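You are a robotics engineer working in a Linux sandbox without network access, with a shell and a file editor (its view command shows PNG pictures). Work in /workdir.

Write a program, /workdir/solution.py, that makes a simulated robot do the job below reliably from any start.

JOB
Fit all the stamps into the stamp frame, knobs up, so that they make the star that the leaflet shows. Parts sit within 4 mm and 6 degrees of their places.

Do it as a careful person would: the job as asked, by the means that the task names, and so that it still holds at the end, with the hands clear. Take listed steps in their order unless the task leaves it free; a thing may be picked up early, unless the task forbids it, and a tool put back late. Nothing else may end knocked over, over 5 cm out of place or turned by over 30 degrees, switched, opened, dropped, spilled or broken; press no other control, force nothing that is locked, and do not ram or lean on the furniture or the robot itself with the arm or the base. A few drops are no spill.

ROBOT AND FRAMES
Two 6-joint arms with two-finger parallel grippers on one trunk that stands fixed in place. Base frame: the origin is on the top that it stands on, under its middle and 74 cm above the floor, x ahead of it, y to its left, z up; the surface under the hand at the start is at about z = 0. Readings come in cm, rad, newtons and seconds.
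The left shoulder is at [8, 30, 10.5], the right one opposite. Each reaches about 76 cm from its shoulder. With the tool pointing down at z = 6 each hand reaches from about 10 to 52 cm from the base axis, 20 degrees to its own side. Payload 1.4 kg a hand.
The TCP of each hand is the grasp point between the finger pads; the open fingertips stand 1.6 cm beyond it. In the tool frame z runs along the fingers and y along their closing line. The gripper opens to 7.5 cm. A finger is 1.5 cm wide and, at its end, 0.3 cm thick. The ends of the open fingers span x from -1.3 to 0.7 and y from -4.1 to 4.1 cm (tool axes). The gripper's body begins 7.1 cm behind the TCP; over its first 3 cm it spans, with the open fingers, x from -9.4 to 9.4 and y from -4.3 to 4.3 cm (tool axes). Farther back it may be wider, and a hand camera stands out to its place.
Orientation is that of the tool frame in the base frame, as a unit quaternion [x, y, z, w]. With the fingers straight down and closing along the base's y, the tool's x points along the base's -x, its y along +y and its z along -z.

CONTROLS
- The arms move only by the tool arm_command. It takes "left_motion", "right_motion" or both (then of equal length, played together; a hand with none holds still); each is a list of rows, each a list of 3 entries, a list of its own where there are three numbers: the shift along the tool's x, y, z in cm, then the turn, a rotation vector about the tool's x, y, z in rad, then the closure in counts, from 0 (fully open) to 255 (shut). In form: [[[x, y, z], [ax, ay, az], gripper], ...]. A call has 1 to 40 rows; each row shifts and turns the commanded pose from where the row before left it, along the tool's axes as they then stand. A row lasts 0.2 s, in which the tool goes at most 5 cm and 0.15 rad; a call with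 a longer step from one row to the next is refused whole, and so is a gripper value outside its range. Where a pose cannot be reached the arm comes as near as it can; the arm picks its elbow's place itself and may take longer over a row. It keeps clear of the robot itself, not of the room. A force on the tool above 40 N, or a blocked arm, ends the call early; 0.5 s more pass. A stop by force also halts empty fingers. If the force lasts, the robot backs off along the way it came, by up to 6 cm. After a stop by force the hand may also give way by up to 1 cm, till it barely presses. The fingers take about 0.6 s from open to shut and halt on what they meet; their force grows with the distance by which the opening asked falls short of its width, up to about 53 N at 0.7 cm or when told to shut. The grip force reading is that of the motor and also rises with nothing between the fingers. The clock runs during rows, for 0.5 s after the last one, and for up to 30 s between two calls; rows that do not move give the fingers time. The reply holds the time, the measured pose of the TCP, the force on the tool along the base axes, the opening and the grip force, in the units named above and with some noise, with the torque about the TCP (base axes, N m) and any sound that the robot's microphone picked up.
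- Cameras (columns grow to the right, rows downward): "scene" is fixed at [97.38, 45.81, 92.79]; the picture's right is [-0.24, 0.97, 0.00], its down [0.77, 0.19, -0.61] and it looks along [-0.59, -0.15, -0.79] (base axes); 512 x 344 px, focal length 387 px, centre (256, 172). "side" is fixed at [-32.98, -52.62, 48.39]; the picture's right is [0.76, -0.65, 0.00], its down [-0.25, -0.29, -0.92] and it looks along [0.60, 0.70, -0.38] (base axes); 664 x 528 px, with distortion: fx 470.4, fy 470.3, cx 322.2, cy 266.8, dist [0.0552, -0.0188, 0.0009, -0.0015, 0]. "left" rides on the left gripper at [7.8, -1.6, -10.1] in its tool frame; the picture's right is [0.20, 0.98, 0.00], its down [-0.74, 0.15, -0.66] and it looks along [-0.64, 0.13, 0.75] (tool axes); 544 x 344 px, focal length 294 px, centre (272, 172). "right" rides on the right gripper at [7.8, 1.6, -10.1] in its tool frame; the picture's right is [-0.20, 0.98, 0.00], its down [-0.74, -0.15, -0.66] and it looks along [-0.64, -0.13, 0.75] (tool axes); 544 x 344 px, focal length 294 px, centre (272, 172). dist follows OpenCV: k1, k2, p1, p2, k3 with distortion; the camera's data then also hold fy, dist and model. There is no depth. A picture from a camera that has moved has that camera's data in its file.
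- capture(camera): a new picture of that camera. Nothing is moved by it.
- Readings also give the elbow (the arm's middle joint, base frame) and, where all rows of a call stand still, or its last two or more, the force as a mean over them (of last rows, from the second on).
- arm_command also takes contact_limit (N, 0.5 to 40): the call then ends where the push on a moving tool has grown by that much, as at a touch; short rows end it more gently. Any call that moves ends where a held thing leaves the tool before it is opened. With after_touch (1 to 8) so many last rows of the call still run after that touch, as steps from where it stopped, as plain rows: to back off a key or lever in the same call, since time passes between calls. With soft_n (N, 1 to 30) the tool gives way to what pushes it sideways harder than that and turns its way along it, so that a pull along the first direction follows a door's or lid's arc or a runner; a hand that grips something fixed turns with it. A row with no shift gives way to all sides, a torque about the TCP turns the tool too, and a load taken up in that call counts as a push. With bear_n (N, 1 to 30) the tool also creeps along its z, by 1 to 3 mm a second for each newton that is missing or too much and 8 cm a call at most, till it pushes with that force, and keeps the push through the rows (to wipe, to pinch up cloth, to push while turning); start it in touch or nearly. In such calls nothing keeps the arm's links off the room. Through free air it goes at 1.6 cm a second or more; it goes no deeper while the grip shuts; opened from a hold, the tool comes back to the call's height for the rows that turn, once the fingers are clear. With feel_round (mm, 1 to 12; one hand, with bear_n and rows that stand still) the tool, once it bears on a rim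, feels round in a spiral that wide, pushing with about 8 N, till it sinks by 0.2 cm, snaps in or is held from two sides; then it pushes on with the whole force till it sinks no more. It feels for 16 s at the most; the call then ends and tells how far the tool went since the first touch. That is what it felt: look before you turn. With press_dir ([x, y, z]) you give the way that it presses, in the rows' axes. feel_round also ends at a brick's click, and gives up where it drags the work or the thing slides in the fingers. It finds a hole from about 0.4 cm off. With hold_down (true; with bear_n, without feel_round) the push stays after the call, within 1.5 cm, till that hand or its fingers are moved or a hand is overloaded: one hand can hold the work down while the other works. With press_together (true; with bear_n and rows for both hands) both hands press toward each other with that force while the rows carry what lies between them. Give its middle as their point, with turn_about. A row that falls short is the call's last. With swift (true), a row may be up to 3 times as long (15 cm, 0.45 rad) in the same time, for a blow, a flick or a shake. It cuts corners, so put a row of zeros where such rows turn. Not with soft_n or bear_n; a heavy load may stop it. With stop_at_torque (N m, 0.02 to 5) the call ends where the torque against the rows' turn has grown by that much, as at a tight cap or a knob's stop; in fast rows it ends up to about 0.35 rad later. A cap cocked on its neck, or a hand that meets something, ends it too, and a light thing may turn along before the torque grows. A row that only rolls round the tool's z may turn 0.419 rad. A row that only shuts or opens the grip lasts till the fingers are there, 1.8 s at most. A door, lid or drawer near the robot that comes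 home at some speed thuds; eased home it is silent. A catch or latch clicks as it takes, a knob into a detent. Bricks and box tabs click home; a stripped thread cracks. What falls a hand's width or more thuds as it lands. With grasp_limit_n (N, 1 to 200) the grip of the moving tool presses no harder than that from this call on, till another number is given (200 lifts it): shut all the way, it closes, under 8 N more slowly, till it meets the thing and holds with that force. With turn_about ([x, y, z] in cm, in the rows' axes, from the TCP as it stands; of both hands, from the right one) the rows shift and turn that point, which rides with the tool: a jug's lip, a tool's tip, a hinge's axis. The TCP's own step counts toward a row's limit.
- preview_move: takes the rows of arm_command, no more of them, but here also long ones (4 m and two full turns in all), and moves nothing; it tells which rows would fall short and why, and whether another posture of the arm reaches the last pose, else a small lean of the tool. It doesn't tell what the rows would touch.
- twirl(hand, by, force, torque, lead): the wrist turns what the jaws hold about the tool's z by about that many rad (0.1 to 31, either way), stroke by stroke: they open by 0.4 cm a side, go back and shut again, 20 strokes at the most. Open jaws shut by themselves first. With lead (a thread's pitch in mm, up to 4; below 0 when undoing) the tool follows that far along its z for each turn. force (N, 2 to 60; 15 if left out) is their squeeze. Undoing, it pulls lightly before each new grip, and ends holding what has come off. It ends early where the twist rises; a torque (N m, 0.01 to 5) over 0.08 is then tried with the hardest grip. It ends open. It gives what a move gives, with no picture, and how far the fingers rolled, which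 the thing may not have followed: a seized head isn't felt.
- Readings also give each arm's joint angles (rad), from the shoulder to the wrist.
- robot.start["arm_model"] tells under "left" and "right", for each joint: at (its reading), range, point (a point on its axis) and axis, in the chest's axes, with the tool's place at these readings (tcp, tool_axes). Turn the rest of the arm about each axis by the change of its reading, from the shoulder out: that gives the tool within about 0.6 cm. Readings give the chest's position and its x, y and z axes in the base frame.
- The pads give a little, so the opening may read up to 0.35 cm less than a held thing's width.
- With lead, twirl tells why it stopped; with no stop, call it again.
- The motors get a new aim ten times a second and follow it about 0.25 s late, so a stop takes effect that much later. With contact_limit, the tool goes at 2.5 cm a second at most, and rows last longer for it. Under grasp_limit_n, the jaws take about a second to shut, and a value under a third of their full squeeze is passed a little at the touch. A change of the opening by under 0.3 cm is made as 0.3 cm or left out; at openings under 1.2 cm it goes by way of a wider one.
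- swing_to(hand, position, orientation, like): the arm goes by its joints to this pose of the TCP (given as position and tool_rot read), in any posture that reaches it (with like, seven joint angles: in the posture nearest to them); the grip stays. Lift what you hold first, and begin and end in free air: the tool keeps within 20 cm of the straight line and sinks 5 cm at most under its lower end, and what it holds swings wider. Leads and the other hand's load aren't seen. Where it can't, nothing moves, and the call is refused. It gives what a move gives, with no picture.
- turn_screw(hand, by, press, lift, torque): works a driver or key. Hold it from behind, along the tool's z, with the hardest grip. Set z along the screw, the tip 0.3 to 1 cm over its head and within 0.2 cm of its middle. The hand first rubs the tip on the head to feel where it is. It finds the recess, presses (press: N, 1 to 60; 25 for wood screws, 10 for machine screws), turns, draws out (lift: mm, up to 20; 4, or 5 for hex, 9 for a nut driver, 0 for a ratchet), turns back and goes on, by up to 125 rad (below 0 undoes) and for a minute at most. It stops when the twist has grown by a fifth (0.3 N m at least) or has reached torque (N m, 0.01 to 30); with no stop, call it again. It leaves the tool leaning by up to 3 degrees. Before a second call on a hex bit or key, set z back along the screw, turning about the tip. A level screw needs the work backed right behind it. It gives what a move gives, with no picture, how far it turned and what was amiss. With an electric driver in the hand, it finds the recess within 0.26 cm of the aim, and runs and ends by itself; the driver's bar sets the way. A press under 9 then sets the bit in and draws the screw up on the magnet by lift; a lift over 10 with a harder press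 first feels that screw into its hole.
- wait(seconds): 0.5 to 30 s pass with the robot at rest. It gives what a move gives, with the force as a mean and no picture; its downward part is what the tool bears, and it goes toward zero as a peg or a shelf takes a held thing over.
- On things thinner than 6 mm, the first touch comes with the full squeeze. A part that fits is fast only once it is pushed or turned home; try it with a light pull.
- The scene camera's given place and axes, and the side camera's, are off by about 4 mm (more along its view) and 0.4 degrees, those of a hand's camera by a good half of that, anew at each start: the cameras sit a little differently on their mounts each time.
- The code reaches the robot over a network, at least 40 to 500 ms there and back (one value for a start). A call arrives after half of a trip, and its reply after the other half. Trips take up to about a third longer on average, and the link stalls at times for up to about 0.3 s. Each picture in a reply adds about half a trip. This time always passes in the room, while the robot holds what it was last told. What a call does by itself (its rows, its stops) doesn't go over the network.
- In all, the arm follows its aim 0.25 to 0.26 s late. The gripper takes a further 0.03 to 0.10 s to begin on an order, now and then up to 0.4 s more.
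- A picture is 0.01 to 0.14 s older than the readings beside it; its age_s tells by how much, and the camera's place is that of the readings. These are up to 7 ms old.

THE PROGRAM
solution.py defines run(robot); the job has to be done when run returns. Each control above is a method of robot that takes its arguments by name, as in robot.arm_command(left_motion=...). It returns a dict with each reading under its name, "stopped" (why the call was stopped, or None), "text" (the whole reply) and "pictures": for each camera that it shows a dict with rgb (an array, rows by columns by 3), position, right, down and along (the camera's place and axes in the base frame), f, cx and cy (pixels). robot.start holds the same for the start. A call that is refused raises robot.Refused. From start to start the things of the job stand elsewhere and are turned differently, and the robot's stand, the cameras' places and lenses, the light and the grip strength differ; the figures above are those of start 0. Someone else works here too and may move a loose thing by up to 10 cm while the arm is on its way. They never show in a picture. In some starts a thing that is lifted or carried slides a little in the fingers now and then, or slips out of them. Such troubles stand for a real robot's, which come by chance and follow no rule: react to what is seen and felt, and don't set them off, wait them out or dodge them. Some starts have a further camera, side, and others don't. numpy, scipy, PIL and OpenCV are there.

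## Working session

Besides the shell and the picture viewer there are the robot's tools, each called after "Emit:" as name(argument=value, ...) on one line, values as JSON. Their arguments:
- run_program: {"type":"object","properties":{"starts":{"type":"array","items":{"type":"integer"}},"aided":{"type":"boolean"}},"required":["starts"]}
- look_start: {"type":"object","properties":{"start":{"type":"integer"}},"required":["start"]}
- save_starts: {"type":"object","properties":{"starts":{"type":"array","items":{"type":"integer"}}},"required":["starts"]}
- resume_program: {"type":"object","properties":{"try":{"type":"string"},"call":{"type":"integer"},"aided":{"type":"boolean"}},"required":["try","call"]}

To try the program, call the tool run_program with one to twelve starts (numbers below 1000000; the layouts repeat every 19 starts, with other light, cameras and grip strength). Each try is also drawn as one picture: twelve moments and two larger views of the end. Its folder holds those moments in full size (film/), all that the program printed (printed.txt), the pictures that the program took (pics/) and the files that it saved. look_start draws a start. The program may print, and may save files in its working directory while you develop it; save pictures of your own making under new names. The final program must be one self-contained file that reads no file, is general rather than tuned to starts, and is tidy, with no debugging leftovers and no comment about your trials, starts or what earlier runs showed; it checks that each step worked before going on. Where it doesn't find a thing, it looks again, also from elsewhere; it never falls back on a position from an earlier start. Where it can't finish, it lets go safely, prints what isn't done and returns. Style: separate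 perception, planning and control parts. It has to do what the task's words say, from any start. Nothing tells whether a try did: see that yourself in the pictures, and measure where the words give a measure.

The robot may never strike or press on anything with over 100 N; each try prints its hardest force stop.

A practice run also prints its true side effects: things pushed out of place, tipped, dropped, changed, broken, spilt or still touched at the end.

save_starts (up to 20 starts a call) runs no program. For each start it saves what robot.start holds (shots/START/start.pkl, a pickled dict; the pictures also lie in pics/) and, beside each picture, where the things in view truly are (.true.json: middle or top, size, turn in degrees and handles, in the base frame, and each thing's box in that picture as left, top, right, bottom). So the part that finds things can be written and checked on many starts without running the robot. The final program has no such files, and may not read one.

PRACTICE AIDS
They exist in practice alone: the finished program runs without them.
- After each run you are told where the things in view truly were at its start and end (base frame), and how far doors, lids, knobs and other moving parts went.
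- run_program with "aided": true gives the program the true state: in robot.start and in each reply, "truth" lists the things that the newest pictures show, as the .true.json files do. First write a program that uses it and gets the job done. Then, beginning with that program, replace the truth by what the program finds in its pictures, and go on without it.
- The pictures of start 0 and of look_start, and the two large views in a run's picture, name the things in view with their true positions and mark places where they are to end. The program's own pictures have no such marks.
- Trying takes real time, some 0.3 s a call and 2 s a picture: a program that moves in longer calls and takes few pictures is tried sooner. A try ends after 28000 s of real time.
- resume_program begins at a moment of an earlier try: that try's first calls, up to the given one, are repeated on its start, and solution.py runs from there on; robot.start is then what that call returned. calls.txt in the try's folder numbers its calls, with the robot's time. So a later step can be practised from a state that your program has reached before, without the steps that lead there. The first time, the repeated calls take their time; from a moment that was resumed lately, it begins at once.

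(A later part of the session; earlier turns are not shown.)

```bash
cd /workdir; cat src/e_world.py
```

```text
# ======================================================================================
# Perception: where the arms and the things truly are
# ======================================================================================

JOINTS = [0, 1, 3, 4, 5, 6]       # the readings that stand for a joint
# Deviations of a pose: x, y, z, and turns about x, y, z.
LEVEL = np.array([1.0, 1.0, 0.02, 0.002, 0.002, 0.15])         # lies flat, roughly there
ASKEW = np.array([1.0, 1.0, 0.7, 0.2, 0.2, 0.15])              # may rest on something
NUDGED = np.array([0.7, 0.7, 0, 0, 0, 0.08])
BRUSHED = np.array([0.03, 0.03, 0, 0, 0, 0.006])               # by a stamp that is put in beside it
GRIPPED = np.array([0.1, 0.1, 0.08, 0.01, 0.01, 0.025])
SLIPPED = np.array([0.15, 0.15, 0.45, 0.04, 0.04, 0.1])
RELEASED = np.array([0.12, 0.12, 0.015, 0.002, 0.002, 0.03])
SURE_VOTE, SURE_LEAD = 2.0, 0.25
MOST_PIVOT = np.radians(8)
FIT_ERROR = {"frame": (0.025, 0.0015), "leaflet": (0.6, 0.03), "fingers": (0.04, 0.02)}


class Filter:
    """A Kalman filter over nodes, each of which owns a block of the state."""

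    def __init__(self):
        self.covariance, self.nodes = np.zeros((0, 0)), []

    def add(self, node, deviation):
        size = len(self.covariance)
        node.block = slice(size, size + len(deviation))
        self.covariance = np.pad(self.covariance, (0, len(deviation)))
        self.nodes.append(node)
        self.loosen(node, deviation)

    def loosen(self, node, deviation, keep=1.0):
        """Adds doubt about a node; with keep under 1, what was known of it fades."""
        keep = np.broadcast_to(keep, len(deviation))
        self.covariance[node.block] *= keep[:, None]
        self.covariance[:, node.block] *= keep
        self.covariance[node.block, node.block] += np.diag(np.square(deviation))

    def spread(self, rates):
        return rates @ self.covariance @ rates.T

    def update(self, rates, information, pull, error):
        cross = self.covariance @ rates.T
        gain = cross @ np.linalg.inv(np.eye(6) + information @ (rates @ cross + error))
        self.covariance -= gain @ information @ cross.T
        self.covariance = (self.covariance + self.covariance.T) / 2
        change = gain @ pull
        for node in self.nodes:
            node.correct(change[node.block])


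@dataclass(eq=False)
class Body:
    """A rigid thing whose pose is estimated relative to what carries it (None: the table)."""
    shape: Shape
    parent: object
    pose: np.ndarray
    block: slice = None
    sightings: int = 0
    last_seen: int = -1           # the number of the last picture that it was fitted in
    missed: bool = False          # the last good look at its place did not show it
    taken: np.ndarray = None      # its pose in the hand when a hand last took it

    def correct(self, change):
        self.pose = self.pose @ from_twist(change)

    @property
    def pivoted(self):
        """Whether it has tipped in the fingers since it was taken."""
        return slope_of(inverse(self.taken) @ self.pose) > MOST_PIVOT

    def placed(self):
        return self.pose if self.parent is None else self.parent.placed() @ self.pose

    def rates(self, size):
        """The body's twist in the base frame for a change of each element of the state."""
        rates = np.zeros((6, size)) if self.parent is None else self.parent.rates(size)
        rates[:, self.block] += adjoint(self.placed())
        return rates

    def solids(self, growth=0.0):
        return move_solids(self.placed(), self.shape.solids, growth)


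class ArmModel:
    """Maps an arm's joint readings to where its tool truly is."""
    OFFSET, PLAY, SAG, STAND = slice(0, 6), slice(6, 12), slice(12, 18), slice(18, 24)
    PLAY_DEVIATION = np.array([0.003, 0.0015, 0.002, 0.0025, 0.0025, 0.0025])
    DEVIATION = np.r_[0.015, 0.015, 0.02, 0.045, 0.045, 0.045, PLAY_DEVIATION,
                      0, 0.008, 0.015, 0.01, 0.01, 0, 1.0, 0.3, 0.7, 0.008, 0.012, 0]

    def __init__(self, side, start, estimator):
        build, tool = start["arm_model"][side], read_pose(start, side)
        self.side, self.filter, self.block = side, estimator, None
        self.base = np.r_[build["point"][0][:2], 0]
        self.limits = np.array(build["range"])[JOINTS].T
        self.error, self.parked = np.zeros(24), False
        self.joints, self.opening = joints_of(self.base, tool), start[side + "_grip_width"]
        self.mount = inverse(tool) @ camera_pose(start["pictures"][side])
        self.camera, self.fingers = Body(None, self, self.mount), Body(None, self, pose())
        estimator.add(self, self.DEVIATION)
        estimator.add(self.camera, [0.22] * 3 + [0.005] * 3)
        estimator.add(self.fingers, [0.06] * 3 + [0.002] * 3)

    def correct(self, change):
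        self.error += change

    def moved_to(self, tool):
        """Takes in a new reading. The play in a joint is drawn anew as that joint moves."""
        joints = joints_of(self.base, tool)
        keep, moved = np.ones(24), np.abs(joints - self.joints)
        keep[self.PLAY] = 0.3 + 0.7 * np.exp(-moved / 0.06)
        self.joints, self.error = joints, self.error * keep
        drift = 0.02 * min(1, moved.max())
        self.filter.loosen(self, self.DEVIATION * np.sqrt(1 - keep ** 2 + drift ** 2), keep)

    def stand(self):
        return pose(self.base) @ from_twist(self.error[self.STAND]) @ pose(-self.base)

    def levers(self, q):
        tool, points, axes = chain(self.base, q)
        return (np.cross(apply(tool, WRIST + 3.6 * Z) - points, -Z) * axes).sum(-1) / 30

    def deflection(self, q):
        return self.error[self.OFFSET] + self.error[self.PLAY] + self.error[self.SAG] * self.levers(q)

    def links(self, q):
        """As chain, but as the arm truly stands at these readings."""
        tool, points, axes = chain(self.base, q + self.deflection(q))
        stand = self.stand()
        return stand @ tool, apply(stand, points), axes

    def placed(self):
        return self.links(self.joints)[0]

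    def readings_for(self, tool):
        q = joints_of(self.base, inverse(self.stand()) @ tool)
        return q - self.deflection(q - self.deflection(q))

    def rates(self, size):
        _, points, axes = self.links(self.joints)
        turns = np.vstack([np.cross(points, axes).T, axes.T])
        rates = np.zeros((6, size))
        rates[:, self.block] = np.hstack([turns, turns, turns * self.levers(self.joints),
                                          adjoint(pose(self.base))])
        return rates

    def solids(self, q=None, growth=0.0):
        """Boxes around the arm's links and its hand, as it stands or at other readings."""
        tool, points, axes = self.links(self.joints if q is None else q)
        solids = [move_solids(tool, box((-9.4, 9.4), (-5.5, 5.5), (-20, -6))),
                  move_solids(tool, box((-5, 1), (-5, 5), (-6, 1.6)))]
        for a, b in zip(points[1:4], points[2:5]):
            along = unit(b - a)
            link = pose(a, np.array([np.cross(axes[1], along), axes[1], along]).T)
            solids.append(move_solids(link, box((-5, 5), (-4.5, 4.5), (-4, norm(b - a) + 4))))
        return np.array(solids) + [0, 0, 0, growth]


class World:
    """All that the pictures have shown so far."""

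    def __init__(self, start):
        self.filter = Filter()
        self.arms = {side: ArmModel(side, start, self.filter) for side in ("left", "right")}
        self.frame, self.leaflet, self.stamps = None, None, []
        self.pictures = 0
        self.daring = 0.0         # 0 to 1: how much of the margins round tall things is given up
        self.red_on_right = 0.0   # votes read off the leaflet's view from above
        self.frame_lead = np.zeros(4)     # of the frame's pose over those a rim's width away
        self.fixtures = np.array([prism(circle(6.8), 0, 14), prism(circle(4), 14, 120)] +
                                 [prism(circle(4.5) + arm.base[:2], 0, 14)
                                  for arm in self.arms.values()])

    def things(self):
        return [body for body in (self.frame, self.leaflet, *self.stamps) if body]

    def solids(self, but=None):
        """The room that the robot's fixed parts and the things at known places take."""
        return np.vstack([self.fixtures] + [body.solids() for body in self.things()
                                            if body is not but and not body.missed])

    def held_by(self, arm):
        return next((stamp for stamp in self.stamps if stamp.parent is arm), None)

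    def lacking(self):
        """The shapes of which not all are known to be somewhere."""
        found = [body.shape for body in self.things() if body.sightings > 1 and not body.missed]
        return [shape for shape in (LEAFLET, FRAME, *STAMPS.values())
                if found.count(shape) < (4 if shape.is_stamp and shape.name != "yellow" else 1)
                or shape is FRAME and self.frame_lead.min() < SURE_LEAD
                or shape is LEAFLET and abs(self.red_on_right) < SURE_VOTE]

    def doubts(self):
        """Points near which another look is called for, each with how near."""
        lacking = self.lacking()
        doubts = [(body.placed()[:3, 3], 8 if body.missed or body is self.frame else 4)
                  for body in self.things()
                  if body.shape in lacking and (body.missed or body.sightings < 2 or body is self.frame)]
        if self.leaflet and LEAFLET in lacking:
            doubts.append((apply(self.leaflet.placed(), np.array([[-3, -PLAN_MIDDLE[0], 0]]))[0], 4))
        return doubts

    def support(self, point):
        """What a stamp at this point lies on (the frame, or None for the table), and how high."""
        if self.frame and np.abs(apply(inverse(self.frame.placed()), point[None])[0, :2]).max() \
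                < FRAME_OUTER / 2:
            return self.frame, FRAME_FLOOR
        return None, 0.0

    def take_up(self, stamp, arm):
        grip = inverse(stamp.placed()) @ arm.placed()
        self.rehome(stamp, arm, GRIPPED + 3 * abs(grip[2, 1]) * SLIPPED, arm.placed() @ inverse(squared(grip)))
        stamp.taken = stamp.pose

    def put_down(self, stamp):
        """Lays a held stamp flat on what is under it."""
        parent, height = self.support(stamp.placed()[:3, 3])
        under = parent.placed() if parent else pose()
        placed = inverse(under) @ stamp.placed()
        self.rehome(stamp, parent, RELEASED + slope_of(placed) * NUDGED,
                    under @ level_pose(*placed[:2, 3], yaw_of(placed), height))

    def level_out(self, stamp):
        """A stamp that is seen nearly flat on the table or the frame's floor lies quite flat."""
        flat = level_pose(*stamp.pose[:2, 3], yaw_of(stamp.pose), FRAME_FLOOR if stamp.parent else 0)
        twist, rates = to_twist(inverse(stamp.pose) @ flat), np.eye(len(self.filter.covariance))[stamp.block]
        if abs(twist[2]) < 0.3 and slope_of(stamp.pose) < 0.06 and self.filter.spread(rates)[2, 2] > 0.03 ** 2:
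            information = np.diag([0, 0, *LEVEL[2:5] ** -2, 0])
            self.filter.update(rates, information, information @ twist, 0)

    def lose(self, stamp):
        self.put_down(stamp)
        stamp.missed = True

    def rehome(self, body, parent, deviation, placed=None):
        """Hands a body over to another carrier and forgets how exactly it was known."""
        placed = body.placed() if placed is None else placed
        body.parent, body.pose = parent, placed if parent is None else inverse(parent.placed()) @ placed
        self.filter.loosen(body, deviation, keep=0.0)
        if body is self.frame:
            self.frame_lead[:] = 0

    def observe(self, arm, shot):
        self.pictures += 1
        arm.moved_to(camera_pose(shot) @ inverse(arm.mount))
        if held := self.held_by(arm):
            self.filter.loosen(held, GRIPPED / 5)
            for body in (self.frame, *self.stamps):
                reach = held.shape.radius + body.shape.radius
                if body is not held and held.placed()[2, 3] < FRAME_FLOOR + PLATE \
                        and norm(body.placed()[:3, 3] - held.placed()[:3, 3]) < reach:
                    self.filter.loosen(body, BRUSHED)
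        look = Look(self, arm, Picture(shot))
        look.find_fingers()
        aim = apply(arm.camera.placed(), np.array([20 * Z]))[0]
        unmatched = [body for body in sorted(self.things(), key=lambda b: look.rank(b, aim))
                     if not look.follow(body, patient=False)]
        for body in unmatched:
            look.follow(body, patient=True)
        for shape in self.lacking():
            look.discover(shape)
        for stamp in self.stamps:
            if stamp.missed and stamp.taken is not None and stamp.shape in self.lacking():
                look.find_fallen(stamp)
            if stamp in look.fits and stamp is not held:
                self.level_out(stamp)
        if self.leaflet and self.leaflet.last_seen == self.pictures:
            self.red_on_right += look.read_plan()
        return look


class Look:
    """Brings the world up to date with one picture."""

    def __init__(self, world, arm, picture):
        self.world, self.arm, self.picture, self.filter = world, arm, picture, world.filter
        self.fits = {}

    @staticmethod
    def rank(body, aim):
        return norm(body.placed()[:3, 3] - aim) + {FRAME: -12, LEAFLET: 99}.get(body.shape, 0)

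    def blockers(self, subject):
        """The solids that may hide part of a body, in the camera's frame."""
        world, eye = self.world, self.arm.camera.placed()[:3, 3]
        growth = 0.25 if subject.shape is FRAME else -0.04
        way = subject.placed()[:3, 3] - eye
        solids = [world.fixtures] + [arm.solids() for arm in world.arms.values() if arm is not self.arm]
        for body in world.things():
            offset = body.placed()[:3, 3] - eye
            aside = norm(offset - way * np.clip(offset @ way / (way @ way), 0, 1))
            if body is not subject and not body.missed \
                    and aside < body.shape.radius + subject.shape.radius + 3:
                solids.append(body.solids(0.15 if body.parent is self.arm else growth))
        return move_solids(inverse(self.arm.camera.placed()), np.vstack(solids))

    def relative_rates(self, body):
        """How the state moves the body, in its own frame, as the camera sees it."""
        size = len(self.filter.covariance)
        own = np.zeros((6, size)) if body.block is None else body.rates(size)
        return adjoint(inverse(body.placed())) @ (own - self.arm.camera.rates(size))

    def fit_error(self, body):
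        """The covariance of what a fit gets wrong; a stamp's size tells its distance poorly."""
        error = np.diag(np.repeat(FIT_ERROR.get(body.shape.name, (0.03, 0.012)), 3) ** 2)
        if body.shape.is_stamp:
            eye = (inverse(body.placed()) @ self.arm.camera.placed())[:3, 3]
            error[:3, :3] += np.outer(eye, eye) * (0.06 / body.shape.radius) ** 2
        return error

    def fit(self, body, slack=0 * LEVEL):
        covariance = self.filter.spread(self.relative_rates(body)) + np.diag(slack ** 2)
        covariance += np.diag(np.repeat(FIT_ERROR.get(body.shape.name, (0.04, 0.008)), 3) ** 2)
        return fit_shape(self.picture, body.shape, inverse(self.arm.camera.placed()) @ body.placed(),
                         covariance, self.blockers(body))

    def realign(self, frame, fit):
        """The frame's edges run side by side, so its fit may be a rim's width off: weighs that."""
        world = self.world
        for _ in range(3):
            here = frame.pose @ from_twist(fit.twist)
            here = level_pose(*here[:2, 3], yaw_of(here))
            rivals = [Body(FRAME, None, here @ pose((FRAME_OUTER - FRAME_INNER) / 2 * way))
                      for way in (X, -X, Y, -Y)]
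            fits = [self.fit(rival, NUDGED / 4) or fit for rival in rivals]
            leads = [0.12 if norm((rival.pose @ from_twist(f.twist) - here)[:2, 3]) < 0.4
                     else fit.matched - f.matched for rival, f in zip(rivals, fits)]
            world.frame_lead += min(1, fit.seen / 0.35) * np.array(leads)
            best = world.frame_lead.argmin()
            if world.frame_lead[best] > -0.04:
                break
            world.rehome(frame, None, LEVEL / 3, rivals[best].pose)
            fit = self.fit(frame) or fits[best]
        return fit

    def accept(self, body, fit):
        if body.shape is FRAME and self.world.frame_lead.min() < SURE_LEAD:
            fit = self.realign(body, fit)
        distrust = 1 + 20 * max(0, 0.8 - fit.matched) + 2 * (body.sightings == 0)
        self.filter.update(self.relative_rates(body), fit.information, fit.pull,
                           distrust ** 2 * self.fit_error(body))
        body.sightings, body.last_seen, body.missed = body.sightings + 1, self.world.pictures, False
        self.fits[body] = fit

    def find_fingers(self):
        """Finds where the fingers are from the camera, then leaves their pixels out."""
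        fingers = self.arm.fingers
        fingers.shape = fingers_shape(self.arm.opening)
        if self.arm.opening > 2 and fingers.sightings < 6:
            covariance = self.filter.spread(self.relative_rates(fingers)) + np.eye(6) * 1e-5
            fit = fit_shape(self.picture, fingers.shape, inverse(self.arm.camera.pose) @ fingers.pose,
                            covariance, np.zeros((0, 12, 4)))
            if fit and fit.matched > 0.7:
                self.accept(fingers, fit)
        to_camera = inverse(self.arm.camera.pose) @ fingers.pose
        self.picture.cover([apply(to_camera, hull) for hull in hand_hulls(self.arm.opening)])
        if held := self.world.held_by(self.arm):
            knob = np.vstack([at_height(circle(0.3), z) for z in (PLATE - 0.3, KNOB_TOP + 0.5)])
            self.picture.cover([apply(inverse(self.arm.camera.pose) @ held.pose, knob)], 1)

    def distance(self, body):
        return norm(body.placed()[:3, 3] - self.arm.camera.placed()[:3, 3])

    def follow(self, body, patient):
        """Fits a known body; False if that needs patience: shifted poses, or a body that is gone."""
        points = apply(inverse(self.arm.camera.placed()) @ body.placed(), body.shape.edges[:, 0])
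        fit = self.distance(body) < 65 and self.picture.shows(points).mean() > 0.06 and self.fit(body)
        if not fit:
            return True
        if fit.seen < (0.25 if body.shape.is_stamp else 0.12 if fit.doubt > 2.5 else 0.04):
            return body.shape is not FRAME
        if fit.convincing and (fit.matched > 0.8 or self.distance(body) > 30):
            self.accept(body, fit)
            return True
        if patient:
            plain = fit.seen > (0.4 if body.shape.is_stamp else 0.2)
            if plain and self.find_shifted(body, fit):
                return True
            if fit.convincing:
                self.accept(body, fit)
            elif plain and self.distance(body) < 45 and fit.matched < 0.4 + 0.15 * (fit.colour < 0.15):
                body.missed = not isinstance(body.parent, ArmModel)
        return patient

    def find_shifted(self, body, fit):
        """Looks for a poorly fitting body ever farther from its place; True if it fits better there."""
        slacks = [SLIPPED if body.parent is self.arm else NUDGED / 3]
        if not fit.convincing:
            slacks += [NUDGED, ASKEW] if body.shape.is_stamp else [NUDGED]
        for slack in slacks:
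            wider = self.fit(body, slack)
            if wider and wider.convincing and wider.matched > max(0.7, fit.matched + 0.15):
                self.filter.loosen(body, slack)
                if body.shape is FRAME and slack is NUDGED:
                    self.world.frame_lead[:] = 0
                self.accept(body, wider)
                return True
        if body.shape is FRAME and fit.matched < 0.7 and not body.missed:
            body.missed = True
            self.discover(FRAME, fit.matched + 0.2)
            body.missed = False
        return body in self.fits

    def search_spots(self, shape):
        """Where on the table such a thing could be, going by colour."""
        camera = self.arm.camera.placed()
        x = np.arange(44, 62, 1.0) if shape is LEAFLET else np.arange(-4, 72, 0.8)
        spots = stack(x[:, None], camera[1, 3] + np.arange(-50, 50, x[1] - x[0]), 0).reshape(-1, 3)
        spots = spots[norm(spots - camera[:3, 3]) < 55]
        colour, patch = next(iter(shape.patches.items()))
        if shape is not LEAFLET:
            patch = at_height(circle(0.42 * shape.radius, 8), PLATE)
        probes = apply(inverse(camera) @ pose(spots), patch)
        likely = self.picture.share(colour, probes) > (0.45 if shape.is_stamp else 0.2)
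        if colour == "white":
            likely &= self.picture.texture[self.picture.cells(probes)].mean(-1) > 0.05
        spots = spots[likely]
        if shape.is_stamp and len(spots):
            known = self.world.solids()
            spots = spots[distance_to(known, spots + Z) > 0.8]
            spots = spots[in_sight(camera[:3, 3], spots + PLATE * Z, known)]
        return spots if shape.is_stamp else spots[::2]

    def discover(self, shape, least=0.0):
        """Searches the picture for things of a shape that stand on the table and aren't known yet."""
        if not shape.is_stamp and not self.has_room(shape, None):
            return
        finds = []
        for guess in likely_poses(self.picture, self.arm.camera.placed(), shape, self.search_spots(shape),
                                  level_stances(shape), 6 if shape.is_stamp else 3):
            fit = self.fit(Body(shape, None, guess), LEVEL)
            if fit and fit.convincing and fit.matched > least and fit.colour > 0.35 * shape.is_stamp \
                    and fit.seen > (0.6 if shape.is_stamp else 0.25):
                finds.append((fit.matched, guess @ from_twist(fit.twist)))
        for _, found in sorted(finds, key=lambda find: -find[0]):
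            eye = self.arm.camera.placed()[:3, 3]
            spot = eye + (found[:3, 3] - eye) * eye[2] / (eye[2] - found[2, 3])
            body = Body(shape, None, level_pose(*spot[:2], yaw_of(found)))
            fit = self.fit(body, LEVEL) if self.has_room(shape, body.pose) else None
            if fit and fit.convincing:
                self.accept(self.enrol(body), fit)

    def find_fallen(self, stamp):
        """Searches round a missed stamp's last place for it, however it may lie."""
        shape, camera, steps = stamp.shape, self.arm.camera.placed(), np.arange(-16, 16, 0.7)
        spots = stamp.placed()[:3, 3] * [1, 1, 0] + stack(steps[:, None], steps, 2.4).reshape(-1, 3)
        spots = spots[norm(spots - camera[:3, 3]) < 36]
        probes = spots[:, None] + circle(0.3 * shape.radius, 8) @ camera[:3, :2].T
        known = np.vstack([self.world.fixtures, self.world.leaflet.solids()] +
                          [other.solids(0.3) for other in self.world.stamps
                           if other.shape is shape and not other.missed])
        beyond = (1.4 * probes - 0.4 * camera[:3, 3]).reshape(-1, 3)
        explained = ~in_sight(camera[:3, 3], beyond, known).reshape(probes.shape[:2])
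        local = apply(inverse(camera), probes)
        colour = self.picture.colours[shape.name][self.picture.cells(local)] * self.picture.shows(local)
        if shape.name == "white":
            colour *= self.picture.texture[self.picture.cells(local)] > 0.05
        shares = (colour * ~explained).mean(1)
        best = np.argsort(-shares)[:60]
        finds = []
        for guess in likely_poses(self.picture, camera, shape, spots[best[shares[best] > 0.45]],
                                  fallen_stances(shape), 10):
            body = Body(shape, None, guess)
            for slack in (1.4 * ASKEW, ASKEW / 2):
                if fit := self.fit(body, slack):
                    body.pose = body.pose @ from_twist(fit.twist)
            lowest = apply(body.pose, shape.edges[:, 0])[:, 2].min()
            if fit and fit.matched > 0.72 and fit.seen > 0.55 and -0.8 < lowest < 5 \
                    and self.has_room(shape, body.pose):
                finds.append((fit.matched * fit.seen ** 0.3, body.pose))
        if finds:
            found = max(finds, key=lambda find: find[0])[1]
            self.world.rehome(stamp, self.world.support(found[:3, 3])[0], ASKEW, found)
            stamp.sightings = 0
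            if fit := self.fit(stamp):
                self.accept(stamp, fit)

    def has_room(self, shape, placed):
        """Whether such a thing can be there, beside all that is known."""
        if not shape.is_stamp:
            return all(body.missed or body.shape is not shape for body in self.world.things())
        core = apply(placed, at_height(np.vstack([0.5 * shape.outline, [0, 0]]), 1.0))
        return distance_to(self.world.solids(), core).min() > 0

    def enrol(self, body):
        """Enters a newly found body, in the place of a missed one of its shape if there is one."""
        world = self.world
        missed = [known for known in world.things() if known.shape is body.shape and known.missed]
        if missed:
            known = min(missed, key=lambda b: norm(b.placed()[:3, 3] - body.pose[:3, 3]))
            placed = min(body.pose @ body.shape.like_turns,
                         key=lambda T: abs(yaw_of(inverse(known.placed()) @ T)))
            world.rehome(known, None, LEVEL, placed)
            return known
        self.filter.add(body, LEVEL)
        if body.shape.is_stamp:
            world.stamps.append(body)
        else:
            setattr(world, body.shape.name, body)
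        return body

    def read_plan(self):
        """Votes on whether the leaflet's view from above has red on the right of white."""
        placed = inverse(self.arm.camera.placed()) @ self.world.leaflet.placed()
        vote = 0.0
        for place in star_places():
            if place.colour in ("red", "teal"):
                spot = place.nominal[:2, 3] + circle(1.1, 6)
                points = apply(placed, on_leaflet(PLAN_MIDDLE + spot * PLAN_SIDE / FRAME_OUTER))
                redder = self.picture.share("red", points) - self.picture.share("teal", points)
                vote += redder if place.colour == "red" else -redder
        return vote
```

```bash
cd /workdir; cat src/c_robot.py src/d_pictures.py
```

```text
# ======================================================================================
# The robot's build
# ======================================================================================

SHOULDER, UPPER_ARM, FOREARM, WRIST_LINK, ELBOW_BEND = (2.0, 10.5), 26.4, 25.22, 7.4, 0.24
WRIST = np.array([[-4.44, 0, -16.6]])        # where the last two axes meet, in the tool frame
DOWN = np.diag([-1.0, 1, -1])                # fingers down, camera on the side of the robot
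FULL_OPENING = 7.5
# A finger's cross-sections from its tip up: z, x of its back, x of its front, thickness.
FINGER = np.array([[1.57, -0.02, 0.69, 0.15], [1.26, -0.69, 0.7, 0.2], [-0.03, -1.79, 0.72, 0.42],
                   [-1.49, -2.76, 0.75, 0.67], [-4.73, -4.9, 0.82, 1.95], [-6.6, -8.5, 0.9, 2.6],
                   [-9.0, -8.5, 0.9, 2.6]])


def chain(base, q):
    """The tool's pose and a point and the direction of each joint's axis, for joint angles q."""
    heading = about(Z, -q[..., 0])
    out, sideways = heading[..., 0], heading[..., 1]
    pitch = np.cumsum(q[..., 1:4], -1)
    points = [base + 0 * out, base + SHOULDER[0] * out + SHOULDER[1] * Z]
    for length, angle in ((UPPER_ARM, pitch[..., :1]), (FOREARM, pitch[..., 1:2] - ELBOW_BEND),
                          (WRIST_LINK, pitch[..., 2:])):
        points.append(points[-1] + length * (np.sin(angle) * out + np.cos(angle) * Z))
    wrist = heading @ about(Y, pitch[..., 2] - np.pi)
    tool = wrist @ about(X, q[..., 4] - QUARTER) @ about(Z, q[..., 5]) @ DOWN
    axes = [0 * out - Z, sideways, sideways, sideways, wrist[..., 0], -tool[..., 2]]
    return (pose(points[-1] - tool @ WRIST[0], tool),
            np.stack(points + points[-1:], -2), np.stack(axes, -2))


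def joints_of(base, tool):
    """The joint angles that put the tool at this pose; beyond reach the arm is stretched."""
    wrist = apply(tool, WRIST)[..., 0, :] - base
    azimuth = np.arctan2(wrist[..., 1], wrist[..., 0])
    M = about(Z, -azimuth) @ tool[..., :3, :3] @ DOWN
    pitch = np.pi + np.arctan2(M[..., 0, 2], M[..., 2, 2])
    out = norm(wrist[..., :2]) - WRIST_LINK * np.sin(pitch) - SHOULDER[0]
    up = wrist[..., 2] - WRIST_LINK * np.cos(pitch) - SHOULDER[1]
    bend = np.arccos(np.clip((out ** 2 + up ** 2 - UPPER_ARM ** 2 - FOREARM ** 2)
                             / (2 * UPPER_ARM * FOREARM), -1, 1))
    shoulder = np.arctan2(out, up) - np.arctan2(FOREARM * np.sin(bend),
                                                UPPER_ARM + FOREARM * np.cos(bend))
    return stack(-azimuth, shoulder, bend + ELBOW_BEND, pitch - shoulder - bend - ELBOW_BEND,
                 QUARTER - np.arcsin(np.clip(M[..., 1, 2], -1, 1)),
                 np.arctan2(M[..., 1, 0], M[..., 1, 1]))


def tool_pose(position, heading, tilt=0.0):
    """Fingers down and closing level, then tilted so that they point along the heading."""
    return pose(position, about(Z, heading) @ about(Y, -tilt) @ DOWN)


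def squared(grip):
    """The tool's pose in a stamp's frame once the closing pads have stood the knob up between them."""
    turn = about(unit(np.cross(Z, grip[:3, 1])), np.arcsin(grip[2, 1]))
    return pose(KNOB_MIDDLE * Z, turn) @ pose(-KNOB_MIDDLE * Z) @ grip


def read_pose(reply, side):
    return pose(reply[side + "_position"],
                Rotation.from_quat(reply[side + "_tool_rot"]).as_matrix())


def finger_corners(opening, sign):
    """Corners (section, corner, 3) of one finger: inner back, inner front, outer front and back."""
    z, back, front, thickness = FINGER.T
    inner, outer = sign * opening / 2, sign * (opening / 2 + thickness)
    return np.stack([stack(back, inner, z), stack(front, inner, z),
                     stack(front, outer, z), stack(back, outer, z)], 1)


def fingers_shape(opening):
    """The fingers' outline as the hand's camera sees it."""
    edges = []
    for sign in (1, -1):
        corners = finger_corners(opening, sign)
        line = np.vstack([corners[3::-1, 0], corners[:5, 2]])
        edges.append(edge_samples(line, 0.25, X, closed=False))
    return Shape("fingers", np.vstack(edges), {}, np.zeros((0, 12, 4)))


def hand_hulls(opening):
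    """Convex point sets, in the tool frame, that cover what the hand hides from its camera."""
    rail = (-9, 0.8), (-5, 5), (-7.4, -9)
    carriage = (-9, 0.8), (opening / 2 - 3.9, opening / 2 + 3), (-6.65, -9)
    hulls = [np.array(list(itertools.product(*extent))) for extent in (rail, carriage)]
    for sign in (1, -1):
        corners = finger_corners(opening, sign)
        hulls += [corners[k:k + 2].reshape(-1, 3) for k in range(len(corners) - 1)]
    return hulls


# ======================================================================================
# Perception: pictures and the fitting of shapes to them
# ======================================================================================

DIRECTIONS = 12                   # edges are sorted into so many directions
# Hue (degrees in the plane of log R/G and log B/G), its spread, and the least saturation.
HUES = {"blue": (122, 30, 0.2), "teal": (183, 25, 0.3), "red": (-2, 17, 0.3),
        "yellow": (-82, 15, 0.4), "wood": (-35, 17, 0.18)}


def ramp(values, low, high):
    return np.clip((values - low) / (high - low), 0, 1)


def camera_pose(shot):
    axes = np.array([shot["right"], shot["down"], shot["along"]]).T
    return pose(shot["position"], Rotation.from_matrix(axes).as_matrix())


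class Picture:
    """One picture of a hand's camera, with the maps that the fitting reads."""

    def __init__(self, shot):
        rgb = cv2.GaussianBlur(shot["rgb"].astype(np.float32), (0, 0), 0.6)
        self.focal, self.centre = shot["f"], np.array([shot["cx"], shot["cy"]]) - 0.5
        self.size = np.array(rgb.shape[1::-1])
        self.lab = cv2.cvtColor(rgb / 255, cv2.COLOR_RGB2Lab)
        self.colours = self.colour_maps(rgb)
        self.noise, self.texture, self.edge_distance = self.edge_maps()
        self.clear = np.pad(np.ones(self.size[::-1] - 6, np.uint8), 3)

    @staticmethod
    def colour_maps(rgb):
        level = np.log(rgb + 12)
        a, b = level[..., 0] - level[..., 1], level[..., 2] - level[..., 1]
        hue, saturation = np.degrees(np.arctan2(b, a)), np.hypot(a, b)
        maps = {name: ramp(np.abs((hue - middle + 180) % 360 - 180), 1.4 * spread, 0.7 * spread)
                * ramp(saturation, 0.7 * least, 1.3 * least)
                for name, (middle, spread, least) in HUES.items()}
        maps["white"] = ramp(saturation, 0.4, 0.2) * ramp(rgb.max(2), 45, 80)
        return maps

    def edge_maps(self):
        """The grain, how busy each spot is, and the distance to an edge of each direction."""
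        gx, gy = cv2.Sobel(self.lab, -1, 1, 0) / 8, cv2.Sobel(self.lab, -1, 0, 1) / 8
        xx, yy, xy = (cv2.GaussianBlur(np.einsum("ijk,ijk->ij", a, b), (0, 0), 0.7)
                      for a, b in ((gx, gx), (gy, gy), (gx, gy)))
        angle, strength = np.arctan2(2 * xy, xx - yy) / 2, np.sqrt(np.hypot(xx - yy, 2 * xy))
        noise = max(0.35, float(np.median(strength)))
        v, u = np.indices(strength.shape, np.float32)
        dx, dy = np.cos(angle), np.sin(angle)
        crest = strength > 3 * noise
        for s in (1, -1):
            crest &= strength >= cv2.remap(strength, u + s * dx, v + s * dy, cv2.INTER_LINEAR)
        bins = np.where(crest, np.floor(angle / np.pi * DIRECTIONS) % DIRECTIONS, -1)
        distance = [cv2.distanceTransform(((bins != k) & (bins != (k - 1) % DIRECTIONS))
                                          .astype(np.uint8), cv2.DIST_L2, 3)
                    for k in range(DIRECTIONS)]
        return noise, cv2.blur(crest.astype(np.float32), (21, 21)), np.array(distance)

    def cover(self, hulls, clear=0):
        """Rules out (or in) the pixels behind convex point sets, given in the camera's frame."""
        for hull in hulls:
            outline = cv2.convexHull(np.round(self.pixels(hull)).astype(np.int32))
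            cv2.fillConvexPoly(self.clear, outline, clear)
            cv2.polylines(self.clear, [outline], True, clear, 9)

    def pixels(self, points):
        return self.centre + self.focal * points[..., :2] / np.maximum(points[..., 2:], 0.05)

    def cells(self, points):
        """Array indices of the pixels that show these points of the camera's frame."""
        uv = np.clip(self.pixels(points) + 0.5, 0, self.size - 1).astype(int)
        return uv[..., 1], uv[..., 0]

    def shows(self, points):
        return self.clear[self.cells(points)] > 0

    def share(self, colour, points, unseen=0.0):
        """How much of the points (..., n, 3) shows the colour."""
        cells = self.cells(points)
        return np.where(self.clear[cells], self.colours[colour][cells], unseen).mean(-1)

    def edge_gap(self, points, normals):
        """How many pixels each point lies from an edge that runs across its normal."""
        bins = np.round(np.arctan2(normals[..., 1], normals[..., 0]) / np.pi * DIRECTIONS)
        return self.edge_distance[(bins.astype(int) % DIRECTIONS, *self.cells(points))]

    def nearest_edges(self, pixels, normals, spread):
        """Along each normal: how far off the likeliest edge lies, and how clear it is (0 to 1)."""
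        steps = np.arange(-7, 7.1, 0.5)
        line = pixels[:, None] + steps[:, None] * normals[:, None]
        aside = normals[:, None, ::-1] * [1.5, -1.5]
        profile = sum(cv2.remap(self.lab, (line + k * aside).astype(np.float32), None,
                                cv2.INTER_CUBIC, borderMode=cv2.BORDER_REPLICATE)
                      for k in (-1, 0, 1)) / 3
        slope = norm(profile[:, 2:] - profile[:, :-2])
        before, here, after = slope[:, :-2], slope[:, 1:-1], slope[:, 2:]
        offset = steps[2:-2] + (before - after) / np.minimum(before - 2 * here + after, -1e-6) / 4
        peak = (here >= before) & (here >= after)
        merit = peak * here / (here + 10 * self.noise) * np.exp(-(steps[2:-2] / spread) ** 2 / 2)
        best = np.arange(len(pixels)), merit.argmax(1)
        clarity = here[best] ** 2 / (here[best] ** 2 + (3 * self.noise) ** 2)
        return np.where(peak[best], offset[best], 0), clarity * peak[best]


@dataclass
class Fit:
    """A shape fitted to a picture, as a twist in its own frame from where it was expected."""
    twist: np.ndarray
    information: np.ndarray       # what the edges alone say about the twist
    pull: np.ndarray              # that information times the twist that they ask for
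    seen: float                   # the share of its outline that is in view
    matched: float                # the share of that which lies on edges of the picture
    knob: float                   # the same for a stamp's knob alone
    colour: float                 # the share of its patches in view that have their colour
    surprise: float               # how far the twist is from the expected, in deviations
    doubt: float                  # how many pixels off it could have been expected

    @property
    def convincing(self):
        """The wider the search and the poorer the colour (as in glare), the more must match."""
        needed = 0.55 + 0.13 * ramp(self.doubt, 2, 8) + 0.12 * ramp(self.colour, 0.5, 0.2)
        return self.matched > needed and self.surprise < 6


def facing_edges(shape, eye):
    """The edge samples that face an eye given in the shape's frame, a knob's outline included."""
    edges = shape.edges[((eye - shape.edges[:, 0]) * shape.edges[:, 2]).sum(1) > 0]
    if shape.is_stamp and norm(eye[:2]) > 0.3 * eye[2]:
        aside = (KNOB_RADIUS - 0.05) * unit(np.cross(eye, Z))
        edges = np.vstack([edges, [(s * aside + z * Z, Z, 0.5 * unit(eye))
                                   for s in (1, -1) for z in (2.8, 3.2, 3.6)]])
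    return edges


def likeness(picture, shape, edges, poses, tolerance):
    """How well the shape at each pose (in the camera's frame) agrees with the picture."""
    rotations = np.swapaxes(poses[:, :3, :3], 1, 2)
    points, tangents = apply(poses, edges[:, 0]), edges[:, 1] @ rotations
    along = tangents[..., :2] * points[..., 2:] - points[..., :2] * tangents[..., 2:]
    reach = 1.5 + tolerance * picture.focal / np.maximum(points[..., 2], 1)
    near = np.maximum(0, 1 - picture.edge_gap(points, along[..., ::-1] * [1, -1]) / reach)
    facing = ((edges[:, 2] @ rotations) * points).sum(-1) < 0
    score = (np.where(picture.shows(points), near, 0.35) * facing).sum(1) / (facing.sum(1) + 1e-9)
    for colour, patch in shape.patches.items():
        score += 0.6 * picture.share(colour, apply(poses, patch), 0.4) / len(shape.patches)
        if shape.around is not None:
            score -= 0.3 * picture.share(colour, apply(poses, shape.around), 0.3)
    return score


def edge_rates(picture, placed, edges):
    """Pixels and normals of the edge samples, and how a twist of the shape moves them across."""
    points, tangents = apply(placed, edges[:, 0]), edges[:, 1] @ placed[:3, :3].T
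    along = unit(tangents[:, :2] * points[:, 2:] - points[:, :2] * tangents[:, 2:])
    normals = along[:, ::-1] * [1, -1]
    across = np.c_[normals, -(normals * points[:, :2]).sum(1) / points[:, 2]]
    across = (across * picture.focal / points[:, 2:]) @ placed[:3, :3]
    return picture.pixels(points), normals, np.c_[across, np.cross(edges[:, 0], across)]


def rough_twist(picture, shape, edges, expected, covariance, rates, doubt):
    """Scatters twists over the uncertainty, then again and again closer round the best of them."""
    random = np.random.default_rng(0)
    prior, stiffness = np.linalg.inv(covariance), rates.T @ rates / len(rates)
    size = apply(expected, edges[:, 0])[:, 2].mean() / picture.focal
    edges, best, spread = edges[::max(1, len(edges) // 45)], np.zeros((1, 6)), 1.5 * covariance
    for pixels in np.geomspace(doubt, 1, 3 + int(1.3 * np.log2(doubt))):
        scatter = random.standard_normal((int(min(150 + 20 * pixels, 600)), 6))
        twists = np.vstack([best, np.resize(best, scatter.shape) + scatter @ np.linalg.cholesky(spread).T])
        score = likeness(picture, shape, edges, expected @ from_twist(twists), 0.7 * pixels * size)
        best = twists[np.argsort(0.002 * ((twists @ prior) * twists).sum(1) - score)[:len(twists) // 20]]
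        spread = np.linalg.inv(3 * prior + stiffness / (0.3 * pixels) ** 2)
    return best[0]


def fit_shape(picture, shape, expected, covariance, blockers):
    """Fits a shape expected at a pose in the camera's frame; None if too little of it shows."""
    def in_view(placed, points, own):
        points = apply(placed, points)
        shown = picture.shows(points)
        solids = np.vstack([blockers, move_solids(placed, shape.solids, -own)])
        shown[shown] = in_sight(np.zeros(3), points[shown], solids)
        return shown

    def view(twist):
        placed = expected @ from_twist(twist)
        edges = facing_edges(shape, inverse(placed)[:3, 3])
        return placed, edges[in_view(placed, edges[:, 0], 0.09)], len(edges)

    twist, prior = np.zeros(6), np.linalg.inv(covariance)
    placed, edges, total = view(twist)
    if len(edges) < 12:
        return None
    rates = edge_rates(picture, placed, edges)[2]
    doubt = np.sqrt(((rates @ covariance) * rates).sum(1).mean())
    if doubt > 2:
        twist = rough_twist(picture, shape, edges, expected, covariance, rates, doubt)
    for step, spread in enumerate(np.minimum([2.5, 2.5, 2, 1.5, 1.2], 1 + doubt)):
        if step % 2 == 0:
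            placed, edges, total = view(twist)
            if len(edges) < 12:
                return None
        pixels, normals, rates = edge_rates(picture, expected @ from_twist(twist), edges)
        offsets, clarity = picture.nearest_edges(pixels, normals, spread)
        wanted = offsets + rates @ twist
        for _ in range(3):
            misses = wanted - rates @ twist
            weights = clarity * norm(edges[:, 2]) / (1 + (misses / (0.6 * spread)) ** 2)
            information, pull = rates.T @ (rates * weights[:, None]), rates.T @ (weights * wanted)
            twist = np.linalg.solve(information + prior, pull)
    placed = expected @ from_twist(twist)
    shades = [picture.colours[colour][picture.cells(apply(placed, patch))][in_view(placed, patch, 0.2)]
              for colour, patch in shape.patches.items()]
    shades = np.concatenate(shades + [[0.5]])
    matched = ramp(picture.edge_gap(apply(placed, edges[:, 0]), normals), 2.5, 1.5)
    matched *= ramp(np.abs(misses), 2.0, 1.0)
    knob = np.append(matched[edges[:, 0, 2] > NECK], 0.5)
    return Fit(twist, information, pull, len(edges) / total, matched.mean(), knob.mean(), shades.mean(),
               np.sqrt(twist @ prior @ twist), doubt)


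def likely_poses(picture, camera, shape, spots, stances, count):
    """The best few poses of a shape, among these stances at these spots, no two of them alike."""
    if not len(spots):
        return []
    edges, to_camera = shape.edges[::max(1, len(shape.edges) // 75)], inverse(camera) @ pose(spots)
    scores = np.array([likeness(picture, shape, edges, to_camera @ stance, 0.4 + shape.radius / 20)
                       for stance in stances])
    found = []
    while len(found) < count and scores.max() > 0.7:
        k, spot = np.unravel_index(scores.argmax(), scores.shape)
        found.append(pose(spots[spot]) @ stances[k])
        turns = (stances[k] @ shape.like_turns)[:, :3, :3]
        alike = np.einsum("aij,bij->ab", stances[:, :3, :3], turns).max(1) > 2.85
        scores[np.ix_(alike, norm(spots - spots[spot]) < 3)] = 0
    return found


def level_stances(shape):
    """The ways in which a thing may stand on the table."""
    if shape is LEAFLET:
        return level_pose(0, 0, np.radians(np.arange(-12, 13, 4)))
    return level_pose(0, 0, np.radians(np.arange(0, 360 / shape.turns, 10 if shape.radius < 6 else 5)))


def fallen_stances(shape):
    """The ways in which a dropped stamp may lie, about the middle of its plate."""
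    rotations = [about(Z, heading) @ about(X, slope) @ about(Z, yaw - heading)
                 for slope, count in ((0, 1), (0.35, 6), (0.75, 10), (1.15, 14), (1.57, 16), (2.0, 14), (2.4, 10))
                 for heading in np.arange(count) * 2 * np.pi / count
                 for yaw in np.radians(np.arange(0, 360 / shape.turns, 18))]
    return pose((0, 0, 0), np.array(rotations)) @ pose(-Z)
```

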